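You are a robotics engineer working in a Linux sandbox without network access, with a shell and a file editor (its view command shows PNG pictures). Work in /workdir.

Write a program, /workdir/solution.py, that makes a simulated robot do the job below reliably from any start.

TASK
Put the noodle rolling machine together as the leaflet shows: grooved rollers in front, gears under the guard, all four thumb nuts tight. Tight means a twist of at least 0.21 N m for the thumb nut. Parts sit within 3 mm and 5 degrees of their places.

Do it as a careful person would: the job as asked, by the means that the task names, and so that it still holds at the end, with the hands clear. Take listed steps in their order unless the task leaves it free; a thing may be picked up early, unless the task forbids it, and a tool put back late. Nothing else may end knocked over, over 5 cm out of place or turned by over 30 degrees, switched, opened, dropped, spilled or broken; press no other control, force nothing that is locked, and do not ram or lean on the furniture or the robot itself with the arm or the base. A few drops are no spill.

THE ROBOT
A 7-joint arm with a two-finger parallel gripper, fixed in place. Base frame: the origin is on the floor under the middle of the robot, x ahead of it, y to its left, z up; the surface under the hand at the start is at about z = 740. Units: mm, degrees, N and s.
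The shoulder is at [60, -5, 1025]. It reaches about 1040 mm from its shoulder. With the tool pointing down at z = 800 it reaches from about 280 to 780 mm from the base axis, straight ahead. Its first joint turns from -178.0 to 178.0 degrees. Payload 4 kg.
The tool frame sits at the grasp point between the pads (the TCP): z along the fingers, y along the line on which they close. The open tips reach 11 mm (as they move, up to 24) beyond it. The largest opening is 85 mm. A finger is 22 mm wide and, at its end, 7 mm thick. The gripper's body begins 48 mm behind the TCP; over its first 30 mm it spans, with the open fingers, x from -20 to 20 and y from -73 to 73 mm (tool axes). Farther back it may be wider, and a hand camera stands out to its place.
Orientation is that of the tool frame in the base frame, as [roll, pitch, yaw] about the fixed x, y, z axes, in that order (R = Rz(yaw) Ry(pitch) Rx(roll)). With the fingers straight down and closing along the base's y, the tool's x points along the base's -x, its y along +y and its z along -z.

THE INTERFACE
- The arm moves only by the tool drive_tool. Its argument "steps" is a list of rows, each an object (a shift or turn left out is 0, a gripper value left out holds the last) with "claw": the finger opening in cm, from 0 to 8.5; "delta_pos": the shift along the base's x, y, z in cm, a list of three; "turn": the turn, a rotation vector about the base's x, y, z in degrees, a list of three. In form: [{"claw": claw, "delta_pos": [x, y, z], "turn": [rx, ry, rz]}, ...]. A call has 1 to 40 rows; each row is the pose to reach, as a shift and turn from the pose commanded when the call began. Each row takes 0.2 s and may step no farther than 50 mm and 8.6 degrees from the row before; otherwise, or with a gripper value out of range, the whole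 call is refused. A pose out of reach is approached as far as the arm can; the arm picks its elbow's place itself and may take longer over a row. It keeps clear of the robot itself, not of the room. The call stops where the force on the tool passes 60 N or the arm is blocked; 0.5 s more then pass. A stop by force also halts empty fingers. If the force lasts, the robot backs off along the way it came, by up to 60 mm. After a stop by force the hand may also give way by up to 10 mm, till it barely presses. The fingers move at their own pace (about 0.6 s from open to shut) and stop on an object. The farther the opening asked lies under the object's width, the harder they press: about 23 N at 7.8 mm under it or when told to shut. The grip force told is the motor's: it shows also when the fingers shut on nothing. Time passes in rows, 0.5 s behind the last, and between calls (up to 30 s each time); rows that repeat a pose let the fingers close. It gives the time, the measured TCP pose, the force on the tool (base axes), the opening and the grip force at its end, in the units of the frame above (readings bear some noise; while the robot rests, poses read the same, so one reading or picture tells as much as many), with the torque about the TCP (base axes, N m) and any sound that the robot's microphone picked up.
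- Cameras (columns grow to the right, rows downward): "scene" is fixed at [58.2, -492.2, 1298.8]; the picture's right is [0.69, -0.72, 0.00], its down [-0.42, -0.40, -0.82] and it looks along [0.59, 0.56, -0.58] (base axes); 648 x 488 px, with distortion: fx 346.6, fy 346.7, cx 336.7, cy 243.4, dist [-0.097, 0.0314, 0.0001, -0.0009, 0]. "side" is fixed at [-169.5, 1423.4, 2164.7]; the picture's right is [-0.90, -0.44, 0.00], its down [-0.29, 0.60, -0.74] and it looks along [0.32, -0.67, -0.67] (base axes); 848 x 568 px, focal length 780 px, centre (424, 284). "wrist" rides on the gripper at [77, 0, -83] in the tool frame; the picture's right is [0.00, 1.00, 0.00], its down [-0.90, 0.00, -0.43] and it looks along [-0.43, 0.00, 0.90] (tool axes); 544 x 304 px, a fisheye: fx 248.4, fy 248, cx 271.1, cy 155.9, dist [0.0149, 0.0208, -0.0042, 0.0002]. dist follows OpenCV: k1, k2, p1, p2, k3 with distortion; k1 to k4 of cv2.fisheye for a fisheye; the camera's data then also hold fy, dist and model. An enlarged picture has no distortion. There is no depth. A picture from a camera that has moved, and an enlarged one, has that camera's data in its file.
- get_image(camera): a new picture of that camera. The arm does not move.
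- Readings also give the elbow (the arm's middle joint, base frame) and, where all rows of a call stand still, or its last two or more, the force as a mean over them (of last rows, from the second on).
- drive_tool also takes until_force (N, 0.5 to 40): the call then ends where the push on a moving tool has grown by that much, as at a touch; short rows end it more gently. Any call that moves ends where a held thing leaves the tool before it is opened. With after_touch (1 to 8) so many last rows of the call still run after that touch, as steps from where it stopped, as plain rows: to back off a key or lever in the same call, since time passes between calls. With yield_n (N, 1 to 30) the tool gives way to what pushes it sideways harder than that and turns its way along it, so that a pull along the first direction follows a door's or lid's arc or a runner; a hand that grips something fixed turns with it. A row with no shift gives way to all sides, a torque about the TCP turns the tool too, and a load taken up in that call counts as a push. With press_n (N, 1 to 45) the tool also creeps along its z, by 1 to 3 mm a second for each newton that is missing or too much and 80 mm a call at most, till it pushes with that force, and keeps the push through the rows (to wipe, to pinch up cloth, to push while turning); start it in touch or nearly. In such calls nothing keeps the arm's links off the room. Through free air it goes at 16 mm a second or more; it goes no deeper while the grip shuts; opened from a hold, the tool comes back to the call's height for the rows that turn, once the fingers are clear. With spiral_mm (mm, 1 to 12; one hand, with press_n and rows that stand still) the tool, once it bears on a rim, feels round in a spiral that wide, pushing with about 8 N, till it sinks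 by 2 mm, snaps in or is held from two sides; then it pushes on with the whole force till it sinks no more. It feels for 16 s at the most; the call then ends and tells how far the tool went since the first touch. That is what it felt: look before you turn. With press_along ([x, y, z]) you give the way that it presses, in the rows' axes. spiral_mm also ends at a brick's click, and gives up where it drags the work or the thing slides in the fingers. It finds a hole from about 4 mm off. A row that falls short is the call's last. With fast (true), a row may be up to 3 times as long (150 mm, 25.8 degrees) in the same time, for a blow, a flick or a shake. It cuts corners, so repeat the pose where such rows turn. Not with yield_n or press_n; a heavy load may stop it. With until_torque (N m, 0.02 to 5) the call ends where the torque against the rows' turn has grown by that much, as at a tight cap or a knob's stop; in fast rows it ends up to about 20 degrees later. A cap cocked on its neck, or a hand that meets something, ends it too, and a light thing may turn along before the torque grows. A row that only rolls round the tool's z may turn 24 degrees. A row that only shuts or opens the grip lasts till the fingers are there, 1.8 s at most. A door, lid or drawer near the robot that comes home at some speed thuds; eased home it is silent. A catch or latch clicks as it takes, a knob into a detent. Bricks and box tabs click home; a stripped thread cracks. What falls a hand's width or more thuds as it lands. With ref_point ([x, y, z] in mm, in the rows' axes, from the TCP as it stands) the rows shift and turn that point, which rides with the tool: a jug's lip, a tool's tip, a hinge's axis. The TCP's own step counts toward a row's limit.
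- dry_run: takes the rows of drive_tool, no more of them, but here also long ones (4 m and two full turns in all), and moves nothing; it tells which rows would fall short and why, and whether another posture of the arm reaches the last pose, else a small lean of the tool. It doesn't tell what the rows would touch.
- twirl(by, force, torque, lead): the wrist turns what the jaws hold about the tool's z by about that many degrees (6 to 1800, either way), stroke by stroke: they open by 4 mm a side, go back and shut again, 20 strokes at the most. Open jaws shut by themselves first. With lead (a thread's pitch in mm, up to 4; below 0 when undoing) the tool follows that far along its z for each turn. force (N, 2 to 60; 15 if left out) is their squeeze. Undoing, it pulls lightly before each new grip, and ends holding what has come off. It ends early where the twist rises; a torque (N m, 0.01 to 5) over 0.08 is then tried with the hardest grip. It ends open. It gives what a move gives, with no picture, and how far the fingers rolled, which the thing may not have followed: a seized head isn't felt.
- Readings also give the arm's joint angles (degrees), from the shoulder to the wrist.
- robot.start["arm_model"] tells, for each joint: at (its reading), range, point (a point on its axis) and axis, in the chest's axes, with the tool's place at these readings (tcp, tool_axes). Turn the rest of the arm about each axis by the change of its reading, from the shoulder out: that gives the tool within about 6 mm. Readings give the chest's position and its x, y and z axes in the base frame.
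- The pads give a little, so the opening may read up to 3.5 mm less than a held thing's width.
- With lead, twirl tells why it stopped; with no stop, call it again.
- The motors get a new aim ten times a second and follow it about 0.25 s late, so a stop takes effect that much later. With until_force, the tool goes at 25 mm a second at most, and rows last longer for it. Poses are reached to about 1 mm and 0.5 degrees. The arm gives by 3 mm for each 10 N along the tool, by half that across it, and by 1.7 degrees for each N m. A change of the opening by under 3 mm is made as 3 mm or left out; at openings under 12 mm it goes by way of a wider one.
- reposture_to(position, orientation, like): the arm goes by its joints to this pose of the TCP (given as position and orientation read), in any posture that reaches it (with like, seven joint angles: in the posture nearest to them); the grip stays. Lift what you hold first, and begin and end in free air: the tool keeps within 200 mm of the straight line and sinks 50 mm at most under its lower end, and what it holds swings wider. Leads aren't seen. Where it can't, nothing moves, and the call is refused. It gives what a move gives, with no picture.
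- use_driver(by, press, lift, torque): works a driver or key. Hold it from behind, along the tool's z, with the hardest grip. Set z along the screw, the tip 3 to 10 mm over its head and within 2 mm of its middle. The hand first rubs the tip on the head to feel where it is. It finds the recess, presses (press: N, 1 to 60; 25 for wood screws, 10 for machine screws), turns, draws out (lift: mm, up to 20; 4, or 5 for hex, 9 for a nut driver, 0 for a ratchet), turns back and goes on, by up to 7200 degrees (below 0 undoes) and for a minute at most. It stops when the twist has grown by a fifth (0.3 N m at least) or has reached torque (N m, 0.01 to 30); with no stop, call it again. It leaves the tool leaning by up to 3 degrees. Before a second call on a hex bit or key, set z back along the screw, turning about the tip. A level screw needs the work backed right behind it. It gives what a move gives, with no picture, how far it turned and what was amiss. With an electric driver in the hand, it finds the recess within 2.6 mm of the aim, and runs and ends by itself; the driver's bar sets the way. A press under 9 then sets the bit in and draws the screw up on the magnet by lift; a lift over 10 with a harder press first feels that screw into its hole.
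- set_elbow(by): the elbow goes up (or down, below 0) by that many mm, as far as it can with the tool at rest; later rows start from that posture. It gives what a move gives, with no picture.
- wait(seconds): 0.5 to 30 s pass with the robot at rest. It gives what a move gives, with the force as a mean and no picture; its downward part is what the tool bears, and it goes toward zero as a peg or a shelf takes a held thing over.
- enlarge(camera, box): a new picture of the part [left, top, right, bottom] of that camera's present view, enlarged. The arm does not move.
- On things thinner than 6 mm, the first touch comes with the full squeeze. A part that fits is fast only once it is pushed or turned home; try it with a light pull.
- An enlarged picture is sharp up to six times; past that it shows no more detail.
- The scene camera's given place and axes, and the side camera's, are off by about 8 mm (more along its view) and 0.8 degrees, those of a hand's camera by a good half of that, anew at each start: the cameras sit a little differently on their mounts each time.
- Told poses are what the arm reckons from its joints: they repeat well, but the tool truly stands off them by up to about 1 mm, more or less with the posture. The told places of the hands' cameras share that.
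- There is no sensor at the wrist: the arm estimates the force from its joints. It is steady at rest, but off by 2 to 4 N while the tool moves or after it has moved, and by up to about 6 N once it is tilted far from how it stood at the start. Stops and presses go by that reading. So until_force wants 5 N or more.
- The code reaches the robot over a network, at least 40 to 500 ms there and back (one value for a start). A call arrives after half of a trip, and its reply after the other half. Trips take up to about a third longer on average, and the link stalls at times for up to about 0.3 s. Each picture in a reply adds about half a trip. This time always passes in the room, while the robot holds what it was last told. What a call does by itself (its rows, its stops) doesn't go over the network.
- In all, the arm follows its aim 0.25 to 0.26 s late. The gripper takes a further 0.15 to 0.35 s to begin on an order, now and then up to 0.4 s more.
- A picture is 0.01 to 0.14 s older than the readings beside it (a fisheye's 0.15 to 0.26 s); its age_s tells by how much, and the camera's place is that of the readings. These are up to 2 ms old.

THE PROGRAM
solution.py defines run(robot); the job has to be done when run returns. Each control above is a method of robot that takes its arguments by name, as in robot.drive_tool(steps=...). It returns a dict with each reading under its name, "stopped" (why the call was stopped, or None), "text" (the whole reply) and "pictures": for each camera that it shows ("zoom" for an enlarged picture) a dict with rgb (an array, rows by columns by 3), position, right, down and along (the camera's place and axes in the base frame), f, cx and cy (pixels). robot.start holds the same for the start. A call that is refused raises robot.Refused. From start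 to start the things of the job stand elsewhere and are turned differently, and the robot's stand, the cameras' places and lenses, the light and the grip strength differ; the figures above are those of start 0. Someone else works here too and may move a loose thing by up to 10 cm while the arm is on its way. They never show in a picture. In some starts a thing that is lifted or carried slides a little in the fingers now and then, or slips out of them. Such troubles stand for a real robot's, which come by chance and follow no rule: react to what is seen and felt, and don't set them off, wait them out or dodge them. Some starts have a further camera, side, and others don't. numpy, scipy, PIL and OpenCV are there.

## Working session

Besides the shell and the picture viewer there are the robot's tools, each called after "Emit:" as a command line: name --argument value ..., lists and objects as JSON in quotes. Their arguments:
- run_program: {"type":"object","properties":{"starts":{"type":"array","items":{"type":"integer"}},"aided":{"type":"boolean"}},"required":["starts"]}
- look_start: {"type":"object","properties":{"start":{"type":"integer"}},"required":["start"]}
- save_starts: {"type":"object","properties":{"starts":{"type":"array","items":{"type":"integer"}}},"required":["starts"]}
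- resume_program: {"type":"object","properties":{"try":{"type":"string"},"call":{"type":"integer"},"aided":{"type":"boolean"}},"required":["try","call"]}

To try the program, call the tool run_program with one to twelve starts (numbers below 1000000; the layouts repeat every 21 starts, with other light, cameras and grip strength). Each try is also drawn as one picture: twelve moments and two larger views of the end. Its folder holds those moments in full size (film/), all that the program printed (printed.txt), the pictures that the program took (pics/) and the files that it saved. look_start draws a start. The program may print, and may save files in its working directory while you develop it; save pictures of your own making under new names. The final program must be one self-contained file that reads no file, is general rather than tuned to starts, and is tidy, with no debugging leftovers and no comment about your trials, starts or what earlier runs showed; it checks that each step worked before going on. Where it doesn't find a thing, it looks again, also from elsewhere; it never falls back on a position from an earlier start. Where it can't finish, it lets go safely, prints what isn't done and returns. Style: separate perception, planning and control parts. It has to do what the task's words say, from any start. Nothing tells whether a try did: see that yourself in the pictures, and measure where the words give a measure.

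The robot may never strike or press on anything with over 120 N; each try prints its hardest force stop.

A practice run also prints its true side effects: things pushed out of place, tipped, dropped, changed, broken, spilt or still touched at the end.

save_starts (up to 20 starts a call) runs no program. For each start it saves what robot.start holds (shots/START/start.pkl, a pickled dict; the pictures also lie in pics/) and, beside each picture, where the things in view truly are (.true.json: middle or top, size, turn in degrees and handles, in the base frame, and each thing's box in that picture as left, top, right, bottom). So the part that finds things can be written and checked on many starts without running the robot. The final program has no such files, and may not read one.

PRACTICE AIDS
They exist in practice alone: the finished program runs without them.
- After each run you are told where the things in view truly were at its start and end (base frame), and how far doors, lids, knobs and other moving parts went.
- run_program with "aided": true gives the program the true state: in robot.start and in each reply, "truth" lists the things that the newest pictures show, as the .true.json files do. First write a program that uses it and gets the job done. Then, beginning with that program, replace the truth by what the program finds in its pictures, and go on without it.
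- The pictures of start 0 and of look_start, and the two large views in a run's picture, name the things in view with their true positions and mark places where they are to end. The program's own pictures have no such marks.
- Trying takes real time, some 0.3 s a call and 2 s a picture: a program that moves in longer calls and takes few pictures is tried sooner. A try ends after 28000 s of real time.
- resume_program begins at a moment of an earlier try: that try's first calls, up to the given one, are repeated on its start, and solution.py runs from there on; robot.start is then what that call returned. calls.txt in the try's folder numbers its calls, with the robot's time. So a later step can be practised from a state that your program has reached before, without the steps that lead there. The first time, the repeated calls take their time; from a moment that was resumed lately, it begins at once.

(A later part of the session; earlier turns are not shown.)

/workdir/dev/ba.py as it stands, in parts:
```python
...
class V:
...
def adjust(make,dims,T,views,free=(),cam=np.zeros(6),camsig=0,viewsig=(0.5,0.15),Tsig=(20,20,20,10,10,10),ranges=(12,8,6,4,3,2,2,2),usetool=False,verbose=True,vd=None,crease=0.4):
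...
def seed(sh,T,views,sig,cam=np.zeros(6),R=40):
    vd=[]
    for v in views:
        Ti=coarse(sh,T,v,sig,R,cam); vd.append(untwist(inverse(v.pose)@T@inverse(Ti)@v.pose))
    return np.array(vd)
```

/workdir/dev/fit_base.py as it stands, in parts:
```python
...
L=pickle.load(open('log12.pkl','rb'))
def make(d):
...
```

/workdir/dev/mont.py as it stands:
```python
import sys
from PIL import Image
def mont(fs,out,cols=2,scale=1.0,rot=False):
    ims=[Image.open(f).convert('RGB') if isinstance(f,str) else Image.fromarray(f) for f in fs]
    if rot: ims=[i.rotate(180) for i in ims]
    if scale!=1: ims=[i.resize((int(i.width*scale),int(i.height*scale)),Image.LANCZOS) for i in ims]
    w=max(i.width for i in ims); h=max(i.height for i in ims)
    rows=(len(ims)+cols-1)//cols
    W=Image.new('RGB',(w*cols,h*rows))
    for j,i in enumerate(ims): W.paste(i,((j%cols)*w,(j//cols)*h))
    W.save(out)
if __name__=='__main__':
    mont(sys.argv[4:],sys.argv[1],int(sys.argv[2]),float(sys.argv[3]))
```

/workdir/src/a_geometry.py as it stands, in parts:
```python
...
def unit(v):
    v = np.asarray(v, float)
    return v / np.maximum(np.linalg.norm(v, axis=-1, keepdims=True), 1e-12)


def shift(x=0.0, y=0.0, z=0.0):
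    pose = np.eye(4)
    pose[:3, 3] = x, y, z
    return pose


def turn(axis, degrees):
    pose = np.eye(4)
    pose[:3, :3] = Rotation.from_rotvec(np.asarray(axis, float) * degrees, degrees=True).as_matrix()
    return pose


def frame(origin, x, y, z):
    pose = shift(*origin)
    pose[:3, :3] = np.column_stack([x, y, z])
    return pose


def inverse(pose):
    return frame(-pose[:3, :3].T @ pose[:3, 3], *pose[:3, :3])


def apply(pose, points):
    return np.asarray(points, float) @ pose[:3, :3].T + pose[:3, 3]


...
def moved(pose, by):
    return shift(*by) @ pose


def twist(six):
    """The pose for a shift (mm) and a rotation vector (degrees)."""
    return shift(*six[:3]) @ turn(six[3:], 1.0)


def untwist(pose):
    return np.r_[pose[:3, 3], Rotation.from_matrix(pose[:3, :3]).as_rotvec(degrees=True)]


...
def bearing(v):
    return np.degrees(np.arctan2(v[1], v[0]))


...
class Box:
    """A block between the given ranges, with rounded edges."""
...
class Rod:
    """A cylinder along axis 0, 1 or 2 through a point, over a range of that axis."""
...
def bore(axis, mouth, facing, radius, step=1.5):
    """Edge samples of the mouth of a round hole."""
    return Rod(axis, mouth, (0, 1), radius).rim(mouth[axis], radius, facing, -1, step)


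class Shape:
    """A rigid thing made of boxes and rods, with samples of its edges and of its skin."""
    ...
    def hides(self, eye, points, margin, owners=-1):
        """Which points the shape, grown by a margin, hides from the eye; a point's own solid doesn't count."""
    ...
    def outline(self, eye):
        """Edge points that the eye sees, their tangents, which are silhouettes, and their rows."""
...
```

View /workdir/pics/b.png

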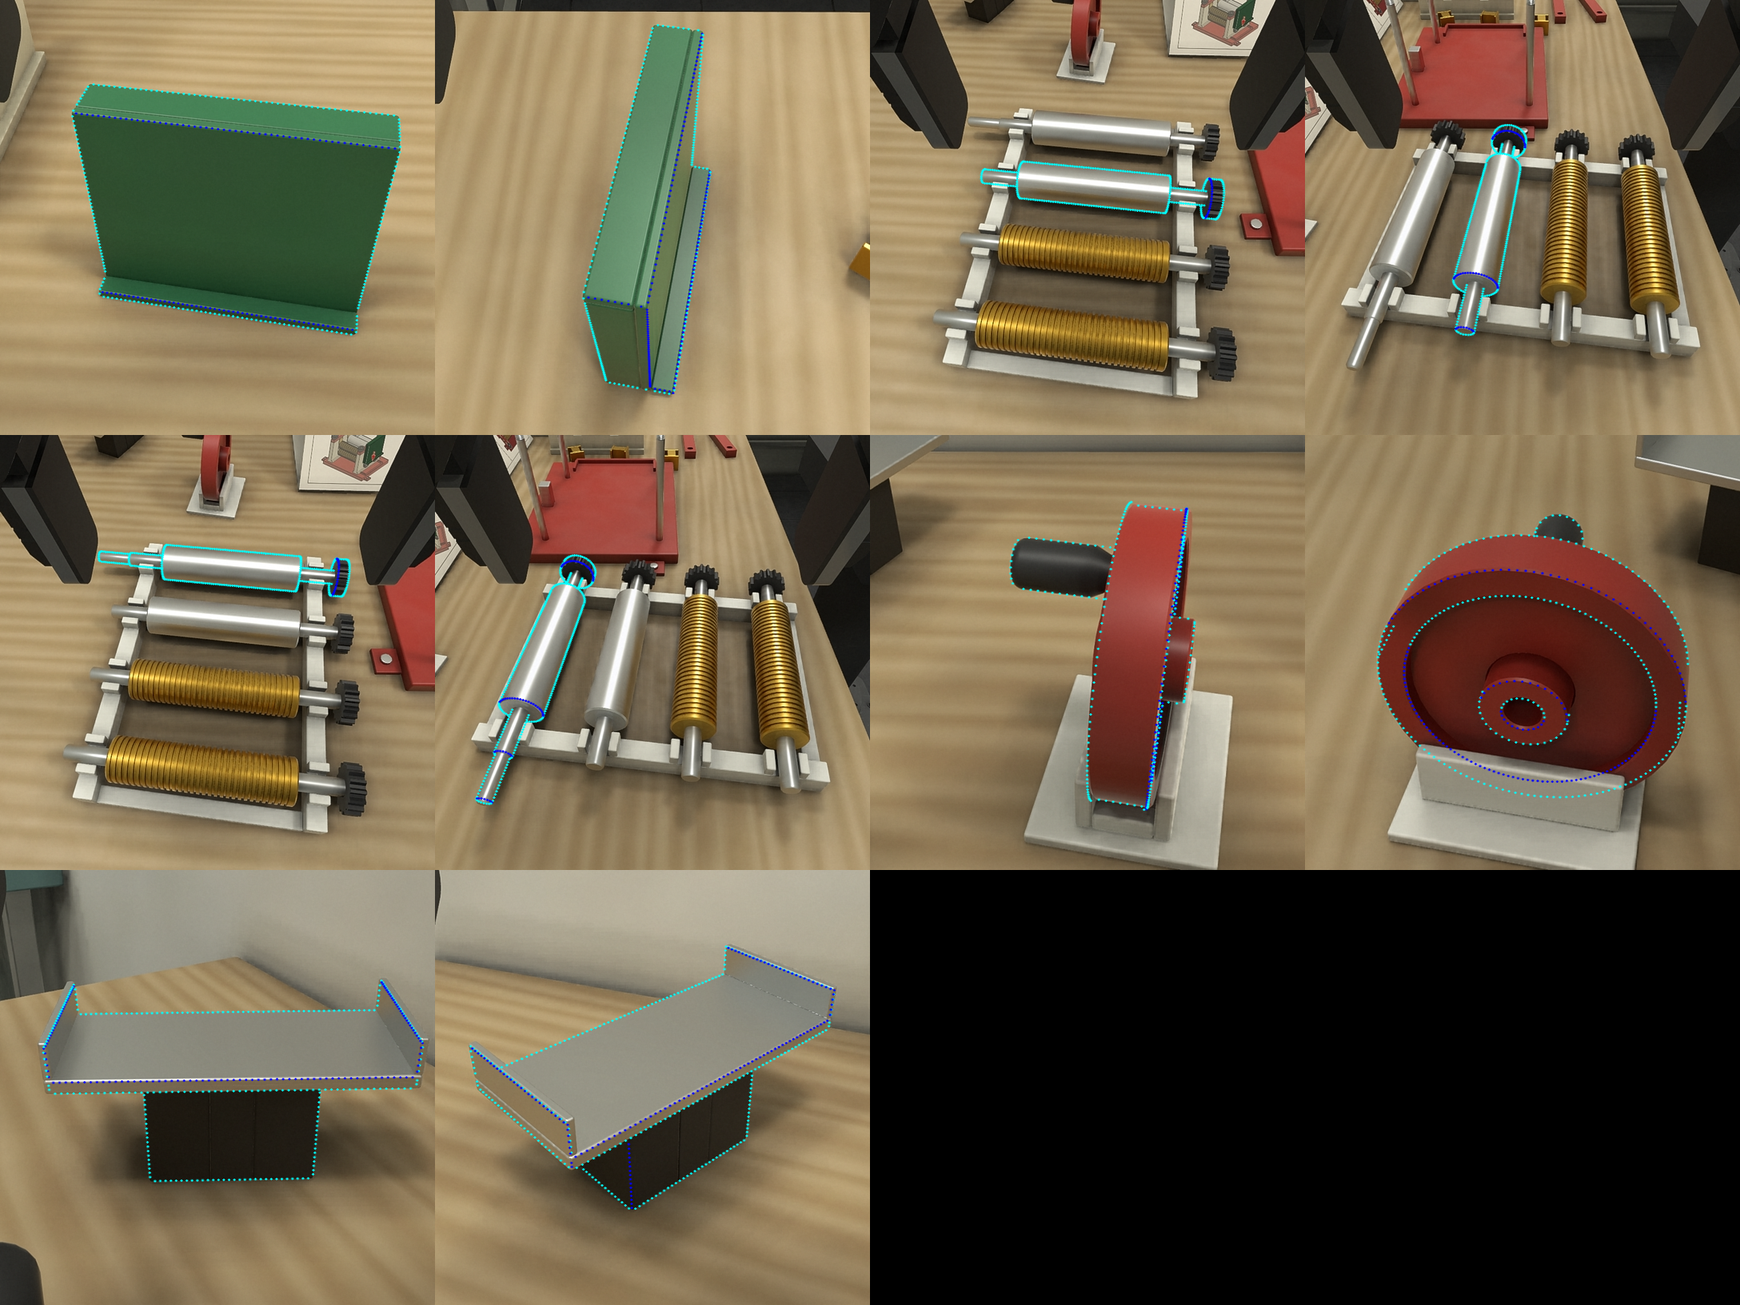

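```bash
cd /workdir/dev && cat > chk.py <<'EOF'
from ba import *
exec(open('fit_base.py').read().split('d=dict(')[0])
d,T,cam=pickle.load(open('base_fit.pkl','rb'))
vs=[V(l) for l in L[:10]]
vd=seed(make(d),T,vs,(1,1,1,.2,.2,.2),cam,20)
_,T,_,vd=adjust(make,d,T,vs,(),cam=cam,vd=vd,viewsig=(5,1),Tsig=(1e-3,)*6,ranges=(4,3,3,2,2),verbose=False)
true=[v.pose for v in vs]
from scipy.optimize import least_squares
Cn=frame([77,0,-83],Y,unit([-0.903,0,-0.43]),unit([-0.43,0,0.903]))
np.set_printoptions(precision=2,suppress=True,linewidth=150)
for name,P in (('cam',[v.told for v in vs]),('tool',[v.tool@Cn for v in vs])):
    def res(x):
        out=[]
        for p,t in zip(P,true):
            D=p@twist(x[:6])@inverse(t)@T@twist(x[6:]); D=inverse(T@twist(x[6:])@twist(x[6:]*0))@(p@twist(x[:6])@inverse(t)@T)
            out.append(untwist(inverse(shift(0,0,100))@D@shift(0,0,100))*[1,1,1,3,3,3])
        return np.array(out).ravel()
    r=least_squares(res,np.zeros(12)); print(name,r.x,np.sqrt(np.mean(r.fun**2))); print(r.fun.reshape(-1,6)/[1,1,1,3,3,3])
for v in vs: print(untwist(v.told@inverse(Cn)@inverse(v.tool)@shift(*v.tool[:3,3]))[:3]-v.tool[:3,3],untwist(v.told@inverse(Cn)@inverse(v.tool))[3:],v.q)
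mont([l['pic']['rgb'][::-1,::-1].copy() for l in L[42:48]],'../pics/a.png',3)
print([l['state']['gripper_width'] for l in L[42:48]])
EOF
python3 chk.py
```

```text
cam [ 2.13  0.32  2.48 -0.19  0.75 -0.28  0.11  0.1  -0.85  0.02 -0.    0.06] 0.1884733666574077
[[-0.04 -0.1  -0.26 -0.05 -0.06 -0.03]
 [-0.12  0.1  -0.42 -0.15  0.03 -0.06]
 [ 0.14 -0.13 -0.28 -0.03 -0.1   0.  ]
 [ 0.07 -0.13  0.24  0.04 -0.04 -0.02]
 [-0.13  0.05 -0.05  0.12  0.04 -0.  ]
 [ 0.24  0.22  0.23  0.   -0.01  0.08]
 [-0.07  0.02  0.1  -0.02 -0.01 -0.  ]
 [-0.27  0.07  0.37 -0.1   0.05  0.01]
 [ 0.13  0.12  0.12  0.04  0.14  0.04]
 [ 0.05 -0.22 -0.05  0.14 -0.04 -0.02]]
tool [ 2.13  0.43  2.46 -0.22  0.76 -0.34  0.24  0.12 -0.55 -0.07  0.01  0.06] 0.17764420029780206
[[-0.07 -0.02 -0.27 -0.04 -0.03 -0.02]
 [-0.08  0.06 -0.46 -0.11  0.01 -0.03]
 [-0.09  0.05  0.14 -0.02 -0.08 -0.02]
 [ 0.08 -0.    0.38  0.08 -0.06 -0.05]
 [-0.18 -0.16  0.09  0.07  0.08  0.01]
 [ 0.1   0.18  0.03 -0.   -0.02  0.08]
 [-0.09  0.   -0.02 -0.04  0.01 -0.03]
 [-0.02 -0.36  0.09 -0.12  0.01  0.01]
 [ 0.29 -0.02  0.11  0.02  0.09  0.05]
 [ 0.06  0.26 -0.07  0.17 -0.   -0.  ]]
[-0.1  -0.44 -0.19] [ 0.06 -0.07  0.06] [73.1, 52.1, 105.2, 96.0, -52.6, 94.5, -149.3]
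[-0.02 -0.36 -0.08] [0.02 0.   0.03] [2.8, 32.6, -46.6, 79.6, 28.2, 78.6, 79.5]
[ 0.02 -0.73 -0.44] [ 0.06 -0.01  0.08] [18.8, 36.8, -20.0, 63.5, 15.7, 84.2, 52.9]
[-0.23 -0.63 -0.35] [0.04 0.03 0.09] [15.4, 25.3, -1.7, 79.2, -4.7, 66.4, 29.7]
[-0.41 -0.49 -0.34] [ 0.14 -0.01  0.06] [51.7, 15.9, 36.5, 98.5, -4.3, 49.0, -15.8]
[-0.17 -0.39 -0.04] [0.13 0.02 0.06] [47.5, 30.9, 44.5, 77.5, -13.2, 73.2, -50.3]
[-0.23 -0.33 -0.19] [ 0.15 -0.05  0.09] [31.4, 29.3, 41.3, 80.9, -23.9, 77.8, -78.4]
[-0.27  0.03 -0.01] [ 0.13 -0.01  0.07] [53.6, 24.8, 61.5, 94.4, -26.5, 72.3, -122.0]
[-0.14 -0.24  0.01] [0.08 0.01 0.04] [15.6, 9.0, -32.5, 120.1, 37.8, 45.0, 97.2]
[-0.17 -0.78 -0.18] [ 0.08 -0.08  0.05] [-0.4, 48.5, -51.2, 52.1, 31.0, 106.8, 161.7]
[85.1, 59.9, 40.0, 29.2, 18.1, 0.0]
```

View /workdir/pics/a.png

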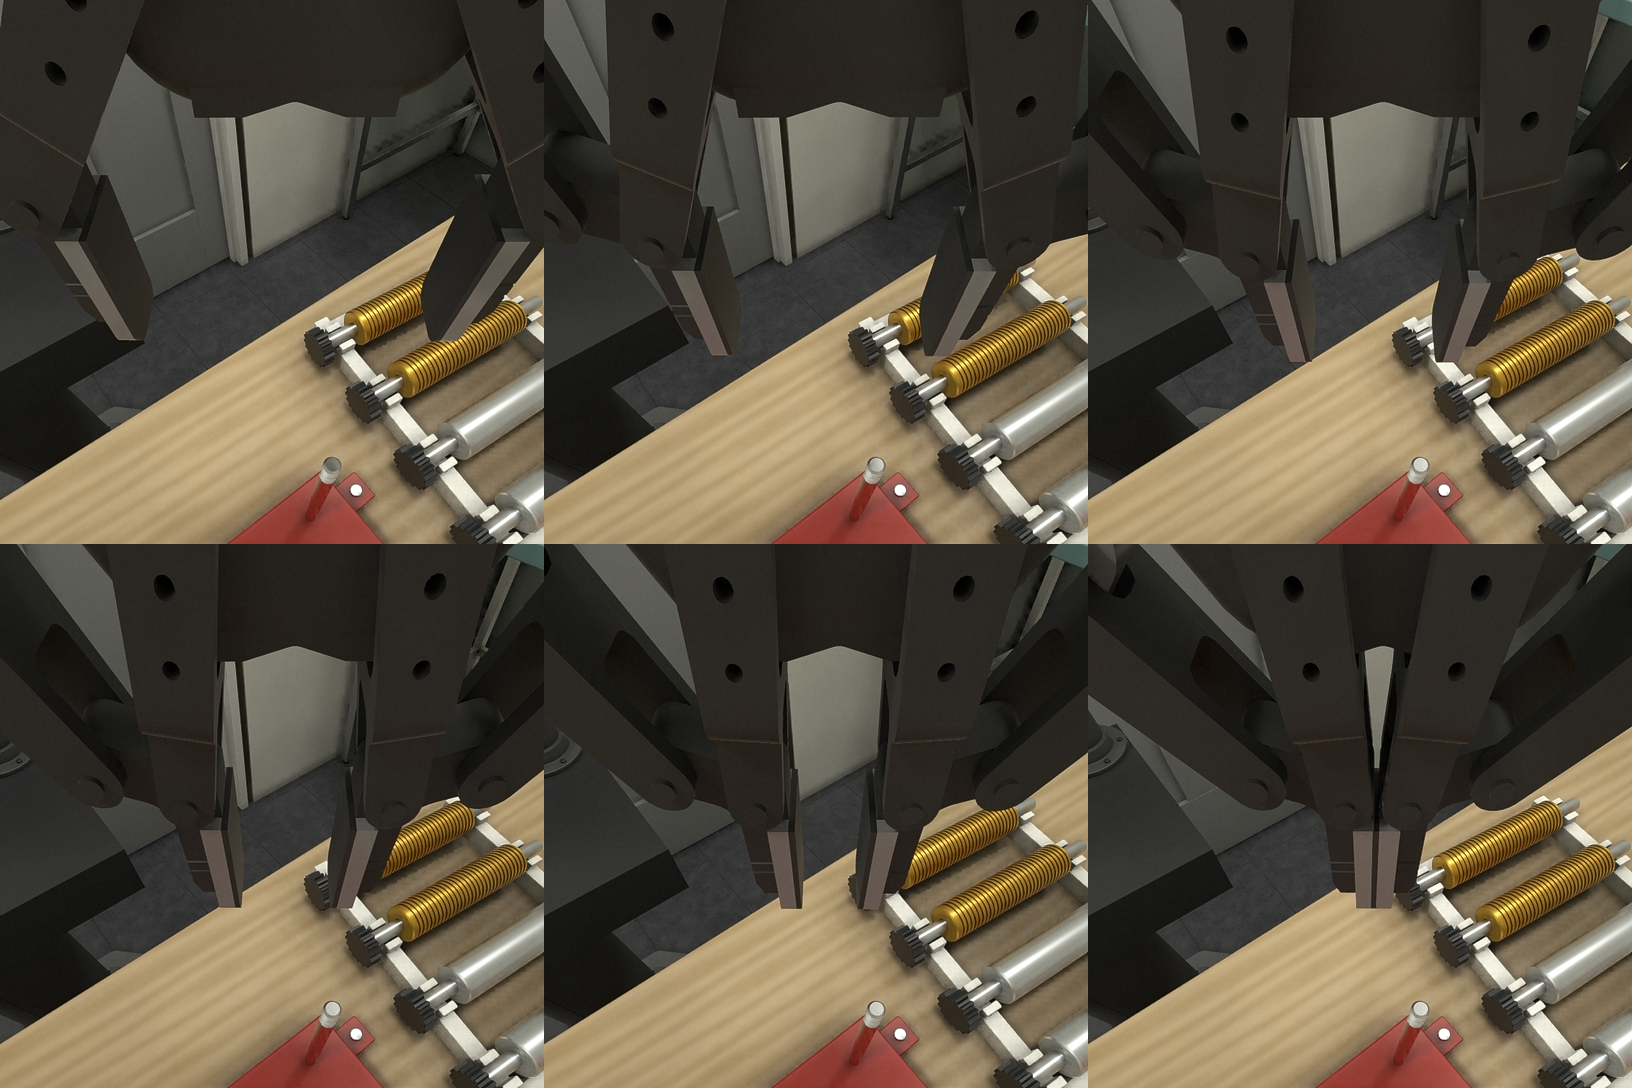

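```bash
cd /workdir
cat > src/b_shapes.py <<'EOF'


# ======================================================================================
# The shapes of the things, and their places in the machine
# ======================================================================================
# The machine's frame lies on the base plate between the studs: x to the back, y to the left.

BENCH_HEIGHT = 740.0
PLATE = 14.0
STUD_X, STUD_Y, STUD_TOP = 66.0, 79.0, 122.5
POST_X, POST_TOP = 78.0, 27.5
SLOT_X, FRAME_TOP, BAR_TOP = 30.0, 94.0, 106.0
LOWER_AXLE, UPPER_AXLE = 33.0, 65.0
SHAFT_SHOULDER, SHAFT_END = 97.0, 127.0
SIGNS = (-1, 1)


def base_shape():
    solids = [Box((-87.3, 97.4), (-131.6, 107.8), (-PLATE, 0), 1.5),
              Box((POST_X - 6.7, POST_X + 6.7), (-6.7, 6.7), (0, POST_TOP), 1.0, "steel"),
              Box((-60.5, 60.5), (-130, -126.5), (0, 6), drawn=False)]
    for s in SIGNS:
        solids.append(Box((s * 57.2, s * 60.5), (-126.5, -96.7), (0, 6), drawn=False))
        solids += [Rod(2, (s * STUD_X, t * STUD_Y, 0), (0, STUD_TOP), 3.9, 1.0, "steel") for t in SIGNS]
    for screw, ear in ((120, (107.8, 130)), (-144.1, (-154, -131.6))):
        solids += [Box((-71.9, -48.1), ear, (-PLATE, -9.5), 0.5),
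                   Rod(2, (-60, screw, 0), (-9.5, -7), 4.3, 0.5, "steel")]
    return Shape(solids, colour="red")


def frame_shape():
    wall = (-9, 9)
    solids = [Box((-15, 15), (-78, 78), (0, 7)), Box(wall, (-78, 78), (7, 27))]
    solids += [Box(wall, tooth, (27, FRAME_TOP)) for tooth in ((-78, -36.8), (-23.2, 23.2), (36.8, 78))]
    return Shape(solids, [bore(2, (0, s * STUD_X, FRAME_TOP), 1, 4.7) for s in SIGNS], colour="pale")


def bar_shape():
    return Shape([Box((-8.9, 8.9), (-78, 78), (0, 12))],
                 [bore(2, (0, s * STUD_X, 12), 1, 4.9) for s in SIGNS], 2.0, "red")


def block_shape():
    flanges = [Box((s * 9.7, s * 12.4), (-11, 11), (0, 22), 0.9) for s in SIGNS]
    return Shape(flanges + [Box((-9.7, 9.7), (-5.8, 5.8), (0, 21.9), 0.3)], (), 1.2, "brass")


def nut_shape():
    return Shape([Rod(2, (0, 0, 0), (4, 14.7), 14.7, 0.7), Rod(2, (0, 0, 0), (0, 4), 9, drawn=False)],
                 [bore(2, (0, 0, 14.0), 1, 4.2, 0.8)], 1.5, "dark")


def roller_shape(colour, driven=False):
    spans = [((-63, 63), 16, colour), ((-SHAFT_SHOULDER, -63), 6, "steel"), ((63, 95.8), 6, "steel"),
             ((95.8, 105), 16.7, "dark")] + driven * [((-SHAFT_END, -SHAFT_SHOULDER), 4.9, "steel")]
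    return Shape([Rod(0, (0, 0, 0), span, radius, 0.5, paint) for span, radius, paint in spans], (), 2.5)


def guard_shape():
    solids = [Box((0.4, 4.3), (-56, 56), (0, 92), 0.8), Box((4.3, 14), (-56, 56), (0, 3.9), 0.8),
              Box((-14.5, 0.4), (-56, 56), (88, 92), 0.8)]
    return Shape(solids + [Box((-14.5, 0.4), (s * 52, s * 56), (0, 88), 0.8) for s in SIGNS], colour="green")


def feed_table_shape():
    solids = [Box((-60, 60), (-26.5, 26.5), (46, 50), 0.8), Box((-30, 30), (-15.5, 15.5), (0, 46), 0.8, "dark")]
    return Shape(solids + [Box((s * 58, s * 60), (-26.5, 26.5), (50, 62), 0.8) for s in SIGNS], (), 2.5, "grey")


def wheel_shape():
    solids = [Rod(0, (0, 0, 0), (-8, 8), 42, 0.7), Rod(0, (0, 0, 0), (8, 14), 12, 0.7),
              Rod(0, (0, 0, 0), (-10, -8), 12, drawn=False), Rod(0, (0, 0, 26), (-36, -8), 6.9, 2.0, "dark")]
    return Shape(solids, [bore(0, (14, 0, 0), 1, 5.6), bore(0, (8, 0, 0), 1, 34.3, 3.0)], 2.0, "red")


def tip_reach(opening):
    """How far the finger tips stand beyond the TCP at an opening."""
    return np.sqrt(57.5 ** 2 - (opening / 2 - 5.7) ** 2) - 33.2


def hand_solids(opening):
    """The gripper's fingers and palm in the tool frame."""
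    pad, tip = opening / 2, tip_reach(opening)
    solids = [Box((-20, 20), (-42, 42), (-85, -56), drawn=False),
              Rod(2, (0, 0, 0), (-140, -78), 38.5, drawn=False)]
    knuckle = np.array([58 + 0.05 * opening, -63 - 0.28 * opening])
    for s in SIGNS:
        steps = [(11, 0, 7.3, 37.5, 0), (8, 7, 14, 38, 5), (8, 7, 18, 40, 18), (10, 5, 24, 45, 30),
                 (15, 1, 31, 57, 39)]
        solids += [Box((-wide, wide), (s * (pad + inner), s * (pad + outer)), (tip - far, tip - near), drawn=False)
                   for wide, inner, outer, far, near in steps]
        for part in (0.35, 0.7, 1.0):
            y, z = (1 - part) * np.array([pad + 25, tip - 51]) + part * knuckle
            inner = (1 - part) * pad + part * 8
            solids.append(Box((-20, 20), (s * inner, s * (y + 6)), (z - 12, z + 5), drawn=False))
    return solids


def wrist_solids():
    """What rides behind the gripper: the wrist, the camera and the other attachments."""
    return [Rod(2, (0, 0, 0), (-355, -140), 48, drawn=False), Box((62, 104), (-16, 16), (-118, -76), drawn=False),
            Box((30, 80), (-10, 10), (-135, -100), drawn=False), Box((30, 82), (-47, 47), (-190, -140), drawn=False),
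            Box((-60, -35), (-16, 16), (-138, -90), drawn=False)]
EOF
cat > src/c_vision.py <<'EOF'


# ======================================================================================
# Perception: pictures, fitting shapes to them, and finding things
# ======================================================================================

BENCH_COLOUR = np.array([186.0, 158.0, 112.0])


def rise(value, low, high):
    return np.clip((value - low) / (high - low), 0.0, 1.0)


def nearest_pixel(image, pixels, *layer):
    columns = np.clip(np.rint(pixels[..., 0]), 0, image.shape[1] - 1).astype(int)
    rows = np.clip(np.rint(pixels[..., 1]), 0, image.shape[0] - 1).astype(int)
    return image[(rows, columns) + layer]


class View:
    """A picture without distortion, its camera's pose, and the shapes that stand before the lens."""

    def __init__(self, rgb, focal, centre, pose, screens=(), gain=1.0):
        self.rgb, self.focal, self.centre, self.pose = rgb, focal, np.array(centre, float), pose
        self.screens, self.gain = list(screens), gain
        self.size = np.array(rgb.shape[1::-1])
        self.tone = cv2.GaussianBlur(np.sqrt(255.0 * rgb.astype(np.float32)), (0, 0), 0.8)
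        self.cache = {}

    @property
    def eye(self):
        return self.pose[:3, 3]

    def project(self, points):
        local = apply(inverse(self.pose), points)
        return local[..., :2] / np.maximum(local[..., 2:], 1.0) * self.focal + self.centre

    def contains(self, pixels, border=3):
        return ((pixels >= border) & (pixels < self.size - border)).all(-1)

    def grain(self, point):
        """The size of a pixel at a point."""
        return max(apply(inverse(self.pose), point)[2], 20.0) / self.focal

    def shrunk(self, factor):
        if factor <= 1:
            return self
        if factor not in self.cache:
            rgb = cv2.resize(self.rgb, None, fx=1 / factor, fy=1 / factor, interpolation=cv2.INTER_AREA)
            self.cache[factor] = View(rgb, self.focal / factor, (self.centre + 0.5) / factor - 0.5, self.pose)
        small = self.cache[factor]
        small.pose, small.screens, small.gain = self.pose, self.screens, self.gain
        return small

    def shows(self, points, others=()):
        """Which points are in the picture and not behind the hand or one of the other things."""
        seen = self.contains(self.project(points))
        for shape, pose in self.screens + list(others):
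            if not seen.any():
                break
            local, eye = apply(inverse(pose), points[seen]), apply(inverse(pose), self.eye)
            rays, to_middle = unit(local - eye), shape.middle - eye
            if (np.linalg.norm(np.cross(rays, to_middle), axis=1) < shape.radius + 2).any():
                seen[seen] = ~shape.hides(eye, local, 0.8)
        return seen

    def paint(self, name):
        """How well each pixel matches a named colour, from 0 to 1."""
        if "red" not in self.cache:
            red, green, blue = cv2.split(cv2.GaussianBlur(self.rgb, (0, 0), 0.7).astype(np.float32)
                                         * np.float32(self.gain) + 6)
            warm, yellow = np.log(red / green), np.log(green / blue)
            light = (red + green + blue) / (BENCH_COLOUR.sum() + 18)
            grey = rise(yellow + 0.5 * warm, 0.36, 0.27) * rise(np.abs(warm), 0.26, 0.18)
            self.cache.update(
                red=rise(warm - 0.6 * yellow, 0.10, 0.25), green=rise(warm, -0.05, -0.2),
                brass=rise(yellow, 0.50, 0.70) * rise(warm - 0.6 * yellow, 0.1, 0.0), grey=grey,
                pale=grey * rise(light, 0.5, 0.75),
                dark=np.maximum(grey * rise(light, 0.95, 0.7), rise(light, 0.42, 0.3) * rise(np.abs(warm), 0.5, 0.35)),
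                wood=rise(np.hypot(warm - 0.165, 0.7 * (yellow - 0.34)), 0.13, 0.08) * rise(light, 0.3, 0.4))
        return self.cache[name]

    def contours(self):
        """How strong an edge runs through or next to each pixel, for eight directions of its normal."""
        if "contours" not in self.cache:
            dx, dy = (cv2.Sobel(self.tone, cv2.CV_32F, *order, scale=0.25) for order in ((1, 0), (0, 1)))
            layers = []
            for angle in np.arange(8) * np.pi / 8:
                across = np.linalg.norm(dx * np.cos(angle) + dy * np.sin(angle), axis=2)
                along = np.linalg.norm(dy * np.cos(angle) - dx * np.sin(angle), axis=2)
                strength = np.maximum(across - along, 0).astype(np.float32) ** 2
                layers.append(cv2.blur(cv2.dilate(strength / (strength + 100), np.ones((3, 3))), (3, 3)))
            self.cache["contours"] = np.stack(layers, 2)
        return self.cache["contours"]


class Tracing:
    """The edges of a posed shape in one view: where they should lie, and the contrast across them."""

    def __init__(self, shape, pose, view, others, reach):
        points, tangents, self.silhouette, _ = shape.outline(apply(inverse(pose), view.eye))
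        points, tangents = apply(pose, points), tangents @ pose[:3, :3].T
        seen = view.shows(points, others)
        self.view, self.points, self.silhouette = view, points[seen], self.silhouette[seen]
        self.pixels = view.project(self.points)
        along = unit(view.project(self.points + 0.1 * tangents[seen]) - self.pixels)
        self.normals = along[:, ::-1] * [-1, 1]
        self.weights = np.where(self.silhouette, 1.0, 0.4)
        self.offsets = np.arange(-reach, reach + 0.1, 0.5)
        self.contrast = np.zeros((0, len(self.offsets)))
        if seen.any():
            steps = np.arange(-reach - 0.5, reach + 0.6, 0.5)[None, :, None] * self.normals[:, None]
            lines = [(self.pixels[:, None] + steps + side * along[:, None]).astype(np.float32) for side in (-1.5, 0, 1.5)]
            profile = sum(cv2.remap(view.tone, line, None, cv2.INTER_CUBIC, borderMode=cv2.BORDER_REPLICATE)
                          for line in lines) / 3
            self.contrast = np.linalg.norm(profile[:, 2:] - profile[:, :-2], axis=2)

    def slopes(self, pivot):
        """How far each edge moves across itself for each of the six motions of a pivot frame."""
        motions = [pivot @ twist(0.01 * row) @ inverse(pivot) for row in np.eye(6)]
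        return np.column_stack([((self.view.project(apply(m, self.points)) - self.pixels) * self.normals).sum(1)
                                for m in motions]) / 0.01

    def matches(self):
        """The offset and the trust of the picture's edge that goes with each sample."""
        before, peak, after = self.contrast[:, :-2], self.contrast[:, 1:-1], self.contrast[:, 2:]
        offsets, reach = self.offsets[1:-1], self.offsets[-1]
        merit = np.sqrt(peak) * ((peak >= before) & (peak > after) & (peak > 2.5))
        best = np.arange(len(peak)), (merit * np.exp(-1.1 * (offsets / reach) ** 2)).argmax(1)
        fine = offsets + 0.25 * (before - after) / np.minimum(before - 2 * peak + after, -1e-6)
        return np.where(merit[best] > 0, fine[best], 0.0), np.minimum(merit[best] ** 2 / 10, 1.0)


def rough_fit(shape, pose, views, pivot, spread, others=()):
    """Searches the whole spread of poses for the one that lays the most edges on edges."""
    random = np.random.default_rng(0)
    for _ in range(2):
        sway = 2.2 * (np.max(spread[:3]) + 0.7 * np.radians(np.max(spread[3:])) * shape.radius)
        middle = apply(pose, shape.middle)
        small = [view.shrunk(int(np.clip(sway / view.grain(middle) / 22 + 0.7, 1, 4))) for view in views]
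        reach = int(np.clip(max(sway / view.grain(middle) for view in small), 6, 40))
        tracings = [Tracing(shape, pose, view, others, reach) for view in small]
        thin = slice(None, None, 1 + sum(len(t.points) for t in tracings) // 500)
        slopes = np.vstack([t.slopes(pivot) for t in tracings])[thin]
        if len(slopes) < 10:
            return pose
        power = np.vstack([t.contrast for t in tracings])[thin].astype(np.float32) ** 2
        power = power / (power + 50) * np.concatenate([t.weights for t in tracings])[thin, None]
        best = np.zeros((1, 6))
        for level in range(4):
            width = max(1, int(reach / 2 ** (level + 1)))
            eased = cv2.blur(cv2.dilate(power, np.ones((1, width | 1))), ((width + 1) | 1, 1))
            tried = np.vstack([best, best[random.integers(len(best), size=1200)]
                               + random.normal(size=(1200, 6)) * spread * 0.45 ** level])
            columns = np.clip(np.rint(2 * (tried @ slopes.T + reach)), 0, 4 * reach).astype(int)
            merit = eased[np.arange(len(slopes)), columns].mean(1) - 0.004 * ((tried / spread) ** 2).sum(1)
            best = tried[np.argsort(-merit)[:10]]
        pose = pivot @ twist(best[0]) @ inverse(pivot) @ pose
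        spread = 0.3 * spread
    return pose


def weigh(tracing, reach):
    offsets, trust = tracing.matches()
    weights = trust * tracing.weights / (1 + (4 * offsets / reach) ** 2)
    return offsets, weights * min(1.0, 150 / max(len(offsets), 1)) / 0.5 ** 2


def fit(shape, pose, views, pivot, spread, others=(), rough=True):
    """The pose that best lays the shape's edges on the pictures' edges.

    It moves about the pivot frame, by about the spread (three shifts, three turns).
    """
    spread, change = np.array(spread, float), np.zeros(6)
    if rough:
        change = untwist(inverse(pivot) @ rough_fit(shape, pose, views, pivot, spread, others) @ inverse(pose) @ pivot)
    for reach in (5, 4, 3, 2.5, 2.5):
        normal, right = np.diag(spread ** -2), -change * spread ** -2
        for view in views:
            tracing = Tracing(shape, pivot @ twist(change) @ inverse(pivot) @ pose, view, others, reach)
            slopes, (offsets, weights) = tracing.slopes(pivot), weigh(tracing, reach)
            normal, right = normal + (slopes.T * weights) @ slopes, right + slopes.T @ (weights * offsets)
        change = untwist(twist(np.linalg.solve(normal, right)) @ twist(change))
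    return pivot @ twist(change) @ inverse(pivot) @ pose


def skin_in_sight(shape, pose, eye, count):
    """About so many skin points that face the eye and have a colour of their own, and those colours."""
    eye = apply(inverse(pose), eye)
    facing = (unit(eye - shape.skin[:, :3]) * shape.skin[:, 3:]).sum(1)
    chance = np.random.default_rng(0).random(len(facing))
    rows = np.flatnonzero((facing > chance) & (shape.colours != "steel"))
    rows = rows[::1 + len(rows) // (2 * count)]
    rows = rows[~shape.hides(eye, shape.skin[rows, :3] + 0.5 * shape.skin[rows, 3:], 0.0)]
    return apply(pose, shape.skin[rows, :3]), shape.colours[rows]


def agreement(shape, pose, views, others=()):
    """How well a posed shape explains the pictures, from 0 to 1, by its edges and by its colours."""
    edges, colours = [], []
    for view in views:
        view = view.shrunk(int(np.clip(0.45 / view.grain(apply(pose, shape.middle)), 1, 4)))
        tracing = Tracing(shape, pose, view, others, 3)
        offsets, trust = tracing.matches()
        edges += list((np.minimum(2 * trust, 1) * rise(np.abs(offsets), 1.8, 0.8))[tracing.silhouette])
        points, names = skin_in_sight(shape, pose, view.eye, 150)
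        seen = view.shows(points, others)
        colours += [nearest_pixel(view.paint(name), pixel) for name, pixel in zip(names[seen], view.project(points[seen]))]
    if len(edges) < 15 or len(colours) < 5:
        return 0.0
    return float(np.mean(edges) * min(1.0, np.mean(colours) / 0.7))


def sweep(shape, rests, view, spots, others=()):
    """Tries each resting pose at each spot on the bench; gives (merit, pose) for the likeliest ones."""
    small = view.shrunk(int(np.clip(shape.radius / 45 / view.grain(spots.mean(0)) + 0.5, 1, 4)))
    cells = np.unique(np.floor(spots[:, :2] / 80), axis=0, return_inverse=True)[1].ravel()
    found = []
    for cell, rest in itertools.product(range(cells.max() + 1), rests):
        places = spots[cells == cell]
        anchor = places.mean(0)
        pose, steps = moved(rest, anchor), (places - anchor)[:, None]
        skin, names = skin_in_sight(shape, pose, view.eye, 30)
        seen = view.shows(skin, others)
        if seen.sum() < 0.4 * len(seen) or seen.sum() < 3:
            continue
        pixels, names = small.project(skin[seen] + steps), names[seen]
        inside = sum(nearest_pixel(small.paint(name), pixels[:, names == name]).sum(1) for name in set(names))
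        inside = inside / len(names)
        if inside.max() < 0.5:
            continue
        steps, inside = steps[inside >= 0.5], inside[inside >= 0.5]
        points, tangents, silhouette, _ = shape.outline(apply(inverse(pose), view.eye))
        rows = np.flatnonzero(silhouette)[::1 + silhouette.sum() // 90]
        points, tangents = apply(pose, points[rows]), tangents[rows] @ pose[:3, :3].T
        seen = view.shows(points, others)
        along = small.project(points + tangents) - small.project(points)
        layers = np.rint(np.arctan2(along[:, 0], -along[:, 1]) / (np.pi / 8)).astype(int) % 8
        edges = nearest_pixel(small.contours(), small.project(points[seen] + steps), layers[seen]).sum(1)
        merit = 0.5 * inside + edges / max(seen.sum(), 0.75 * len(seen))
        found.append((merit.max(), moved(pose, steps[merit.argmax(), 0])))
    return sorted(found, key=lambda item: -item[0])
EOF
cat > dev/lib.py <<'EOF'
import glob,pickle,sys,time,json,os
import numpy as np
sys.path.insert(0,'/workdir/dev')
for f in sorted(glob.glob('/workdir/src/[a-y]_*.py')): exec(compile(open(f).read(),f,'exec'))
from mont import mont
np.set_printoptions(precision=2,suppress=True,linewidth=160)
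def draw(v,items,scale=1.0,flip=True,others=()):
    im=cv2.resize(v.rgb,None,fx=scale,fy=scale,interpolation=cv2.INTER_CUBIC)
    for sh,T in items:
        P,_,sil,_=sh.outline(apply(inverse(T),v.eye)); P=apply(T,P); ok=v.shows(P,others)
        for u,s in zip((v.project(P[ok])+0.5)*scale-0.5,sil[ok]):
            cv2.circle(im,(int(u[0]*16),int(u[1]*16)),11,(0,255,255) if s else (0,0,255),-1,cv2.LINE_AA,4)
    return im[::-1,::-1].copy() if flip else im
def truth(i):
    T={}
    for f in glob.glob(f'/workdir/shots/{i}/pics/*.true.json'):
        for k in json.load(open(f))['things']: T[(k['name'],tuple(k['centre']))]=k
    return list(T.values())
def fixed_view(p):
    K=np.array([[p['f'],0,p['cx']],[0,p['f'],p['cy']],[0,0,1]])
    rgb=cv2.undistort(p['rgb'],K,np.array(p['dist'])) if 'dist' in p else p['rgb']
    return View(rgb,p['f'],(p['cx'],p['cy']),frame(p['position'],p['right'],p['down'],p['along']))
def ortho(v,T,xr,yr,z,s=1.0):
    A,B=np.meshgrid(np.arange(yr[1],yr[0],-1/s),np.arange(xr[1],xr[0],-1/s))
    m=v.project(apply(T,np.stack([B,A,np.full_like(A,z)],-1))).astype(np.float32)
    return cv2.remap(v.rgb,m,None,cv2.INTER_LINEAR)
EOF
cd dev; cat > t_base.py <<'EOF'
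from lib import *
B=base_shape(); ims=[]; out={}
for i in range(20):
    t0=time.time()
    s=pickle.load(open(f'../shots/{i}/start.pkl','rb')); v=fixed_view(s['pictures']['scene'])
    g=np.mgrid[-300:1000:7,-900:900:7].reshape(2,-1).T; g=np.c_[g,np.full(len(g),740.)]
    m=cv2.erode(v.paint('red'),np.ones((9,9))); u=v.project(g+[0,0,14]); g=g[(nearest_pixel(m,u)>0.5)&v.contains(u)]
    F=sweep(B,[turn(Z,a)@shift(0,0,14) for a in range(-90,90,5)],v,g)
    T=F[0][1]; T=fit(B,T,[v],shift(*T[:3,3]),(6,6,6,.7,.7,3))
    tr=truth(i); Ti=inverse(T); out[i]=T
    print(i,'%.2f %.2f %.1fs'%(F[0][0],agreement(B,T,[v]),time.time()-t0),untwist(T)[[0,1,2,5]],'az %.0f'%bearing(T[:3,3]),[ (k['name'][:4],apply(Ti,k['centre'])[:2].round().astype(int).tolist()) for k in tr if k['name'] in('hand wheel','feed table')])
    sv=fixed_view(s['pictures']['side'])
    ims.append(ortho(v,T,(-300,560),(-780,640),-14,0.33))
pickle.dump(out,open('bases.pkl','wb'))
mont(ims,'../pics/a.png',4)
P=np.array([apply(inverse(out[i]),k['centre']) for i in range(20) for k in truth(i)]); print(P.min(0),P.max(0))
for n in ('side frame','clamp bar','bearing block','gear guard','thumb nut','drive roller'):
    print(n,sorted([(int(np.hypot(k['centre'][0]-60,k['centre'][1])),i) for i in range(20) for k in truth(i) if k['name']==n])[::-1][:6],min(int(np.hypot(k['centre'][0]-60,k['centre'][1])) for i in range(20) for k in truth(i) if k['name']==n))
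EOF
python3 t_base.py
```

```text
0 1.22 0.92 0.8s [500.09 115.2  735.99   0.09] az 13 [('feed', [247, 371]), ('hand', [352, 270])]
1 1.01 0.94 1.2s [524.53   0.63 757.3    0.55] az 0 [('feed', [109, 386]), ('hand', [333, 365])]
2 1.26 0.94 0.9s [594.98 149.54 747.03   0.26] az 14 [('feed', [273, 368]), ('hand', [173, 303])]
3 1.26 0.87 0.9s [558.16 148.34 757.06  -0.59] az 15 [('feed', [244, 346]), ('hand', [-165, 141])]
4 1.30 0.94 1.1s [359.09 489.69 746.36  45.86] az 54 [('feed', [182, 352]), ('hand', [129, 41])]
5 1.34 0.92 1.1s [ 565.59 -207.38  763.04  -45.64] az -20 [('feed', [248, 316]), ('hand', [112, 230])]
6 1.32 0.93 1.0s [ 487.57 -289.45  744.35  -44.87] az -31 [('feed', [253, 327]), ('hand', [148, 246])]
7 1.34 0.94 0.9s [356.15 480.44 743.17  44.75] az 53 [('feed', [74, 145]), ('hand', [228, 246])]
8 1.27 0.95 1.0s [357.04 498.6  752.26  45.74] az 54 [('feed', [162, 328]), ('hand', [39, 149])]
9 1.30 0.95 1.1s [424.29 353.25 747.58  45.13] az 40 [('feed', [119, 356]), ('hand', [363, 290])]
10 1.33 0.96 1.2s [324.05 450.26 751.49  45.66] az 54 [('feed', [260, 354]), ('hand', [100, 186])]
11 1.30 0.95 1.0s [547.94 141.72 756.6    0.09] az 15 [('feed', [217, 398]), ('hand', [162, 5])]
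12 1.30 0.95 1.0s [490.15 149.6  750.26  -0.52] az 17 [('feed', [277, 400]), ('hand', [173, 282])]
13 1.28 0.93 1.2s [592.02 103.54 746.6    0.71] az 10 [('feed', [205, 449]), ('hand', [192, 267])]
14 1.37 0.95 1.3s [593.67 155.6  763.34  -0.14] az 15 [('feed', [287, 294]), ('hand', [158, 58])]
15 1.25 0.95 1.2s [354.31 487.64 749.53  45.17] az 54 [('feed', [191, 354]), ('hand', [-22, 125])]
16 1.27 0.94 1.0s [432.14 405.64 753.39  44.47] az 43 [('feed', [190, 383]), ('hand', [-19, 133])]
17 1.27 0.85 0.9s [345.67 496.57 740.3   44.89] az 55 [('feed', [77, 127]), ('hand', [97, 309])]
18 1.32 0.89 0.9s [494.99 234.26 756.07   0.39] az 25 [('feed', [179, 363]), ('hand', [128, 98])]
19 1.31 0.93 0.9s [603.02 199.71 759.46   0.33] az 18 [('feed', [136, 371]), ('hand', [365, 224])]
[-211.24 -577.    -18.79] [364.55 448.74  51.32]
side frame [(755, 14), (734, 13), (712, 16), (710, 8), (703, 7), (683, 5)] 465
clamp bar [(610, 14), (504, 16), (504, 14), (496, 13), (480, 2), (472, 17)] 233
bearing block [(757, 17), (756, 3), (751, 16), (747, 2), (739, 9), (731, 5)] 265
gear guard [(819, 17), (805, 8), (801, 15), (792, 1), (771, 6), (744, 13)] 542
thumb nut [(559, 7), (545, 1), (541, 10), (492, 19), (489, 17), (482, 9)] 319
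drive roller [(789, 19), (765, 7), (755, 17), (749, 14), (747, 4), (743, 8)] 578
```

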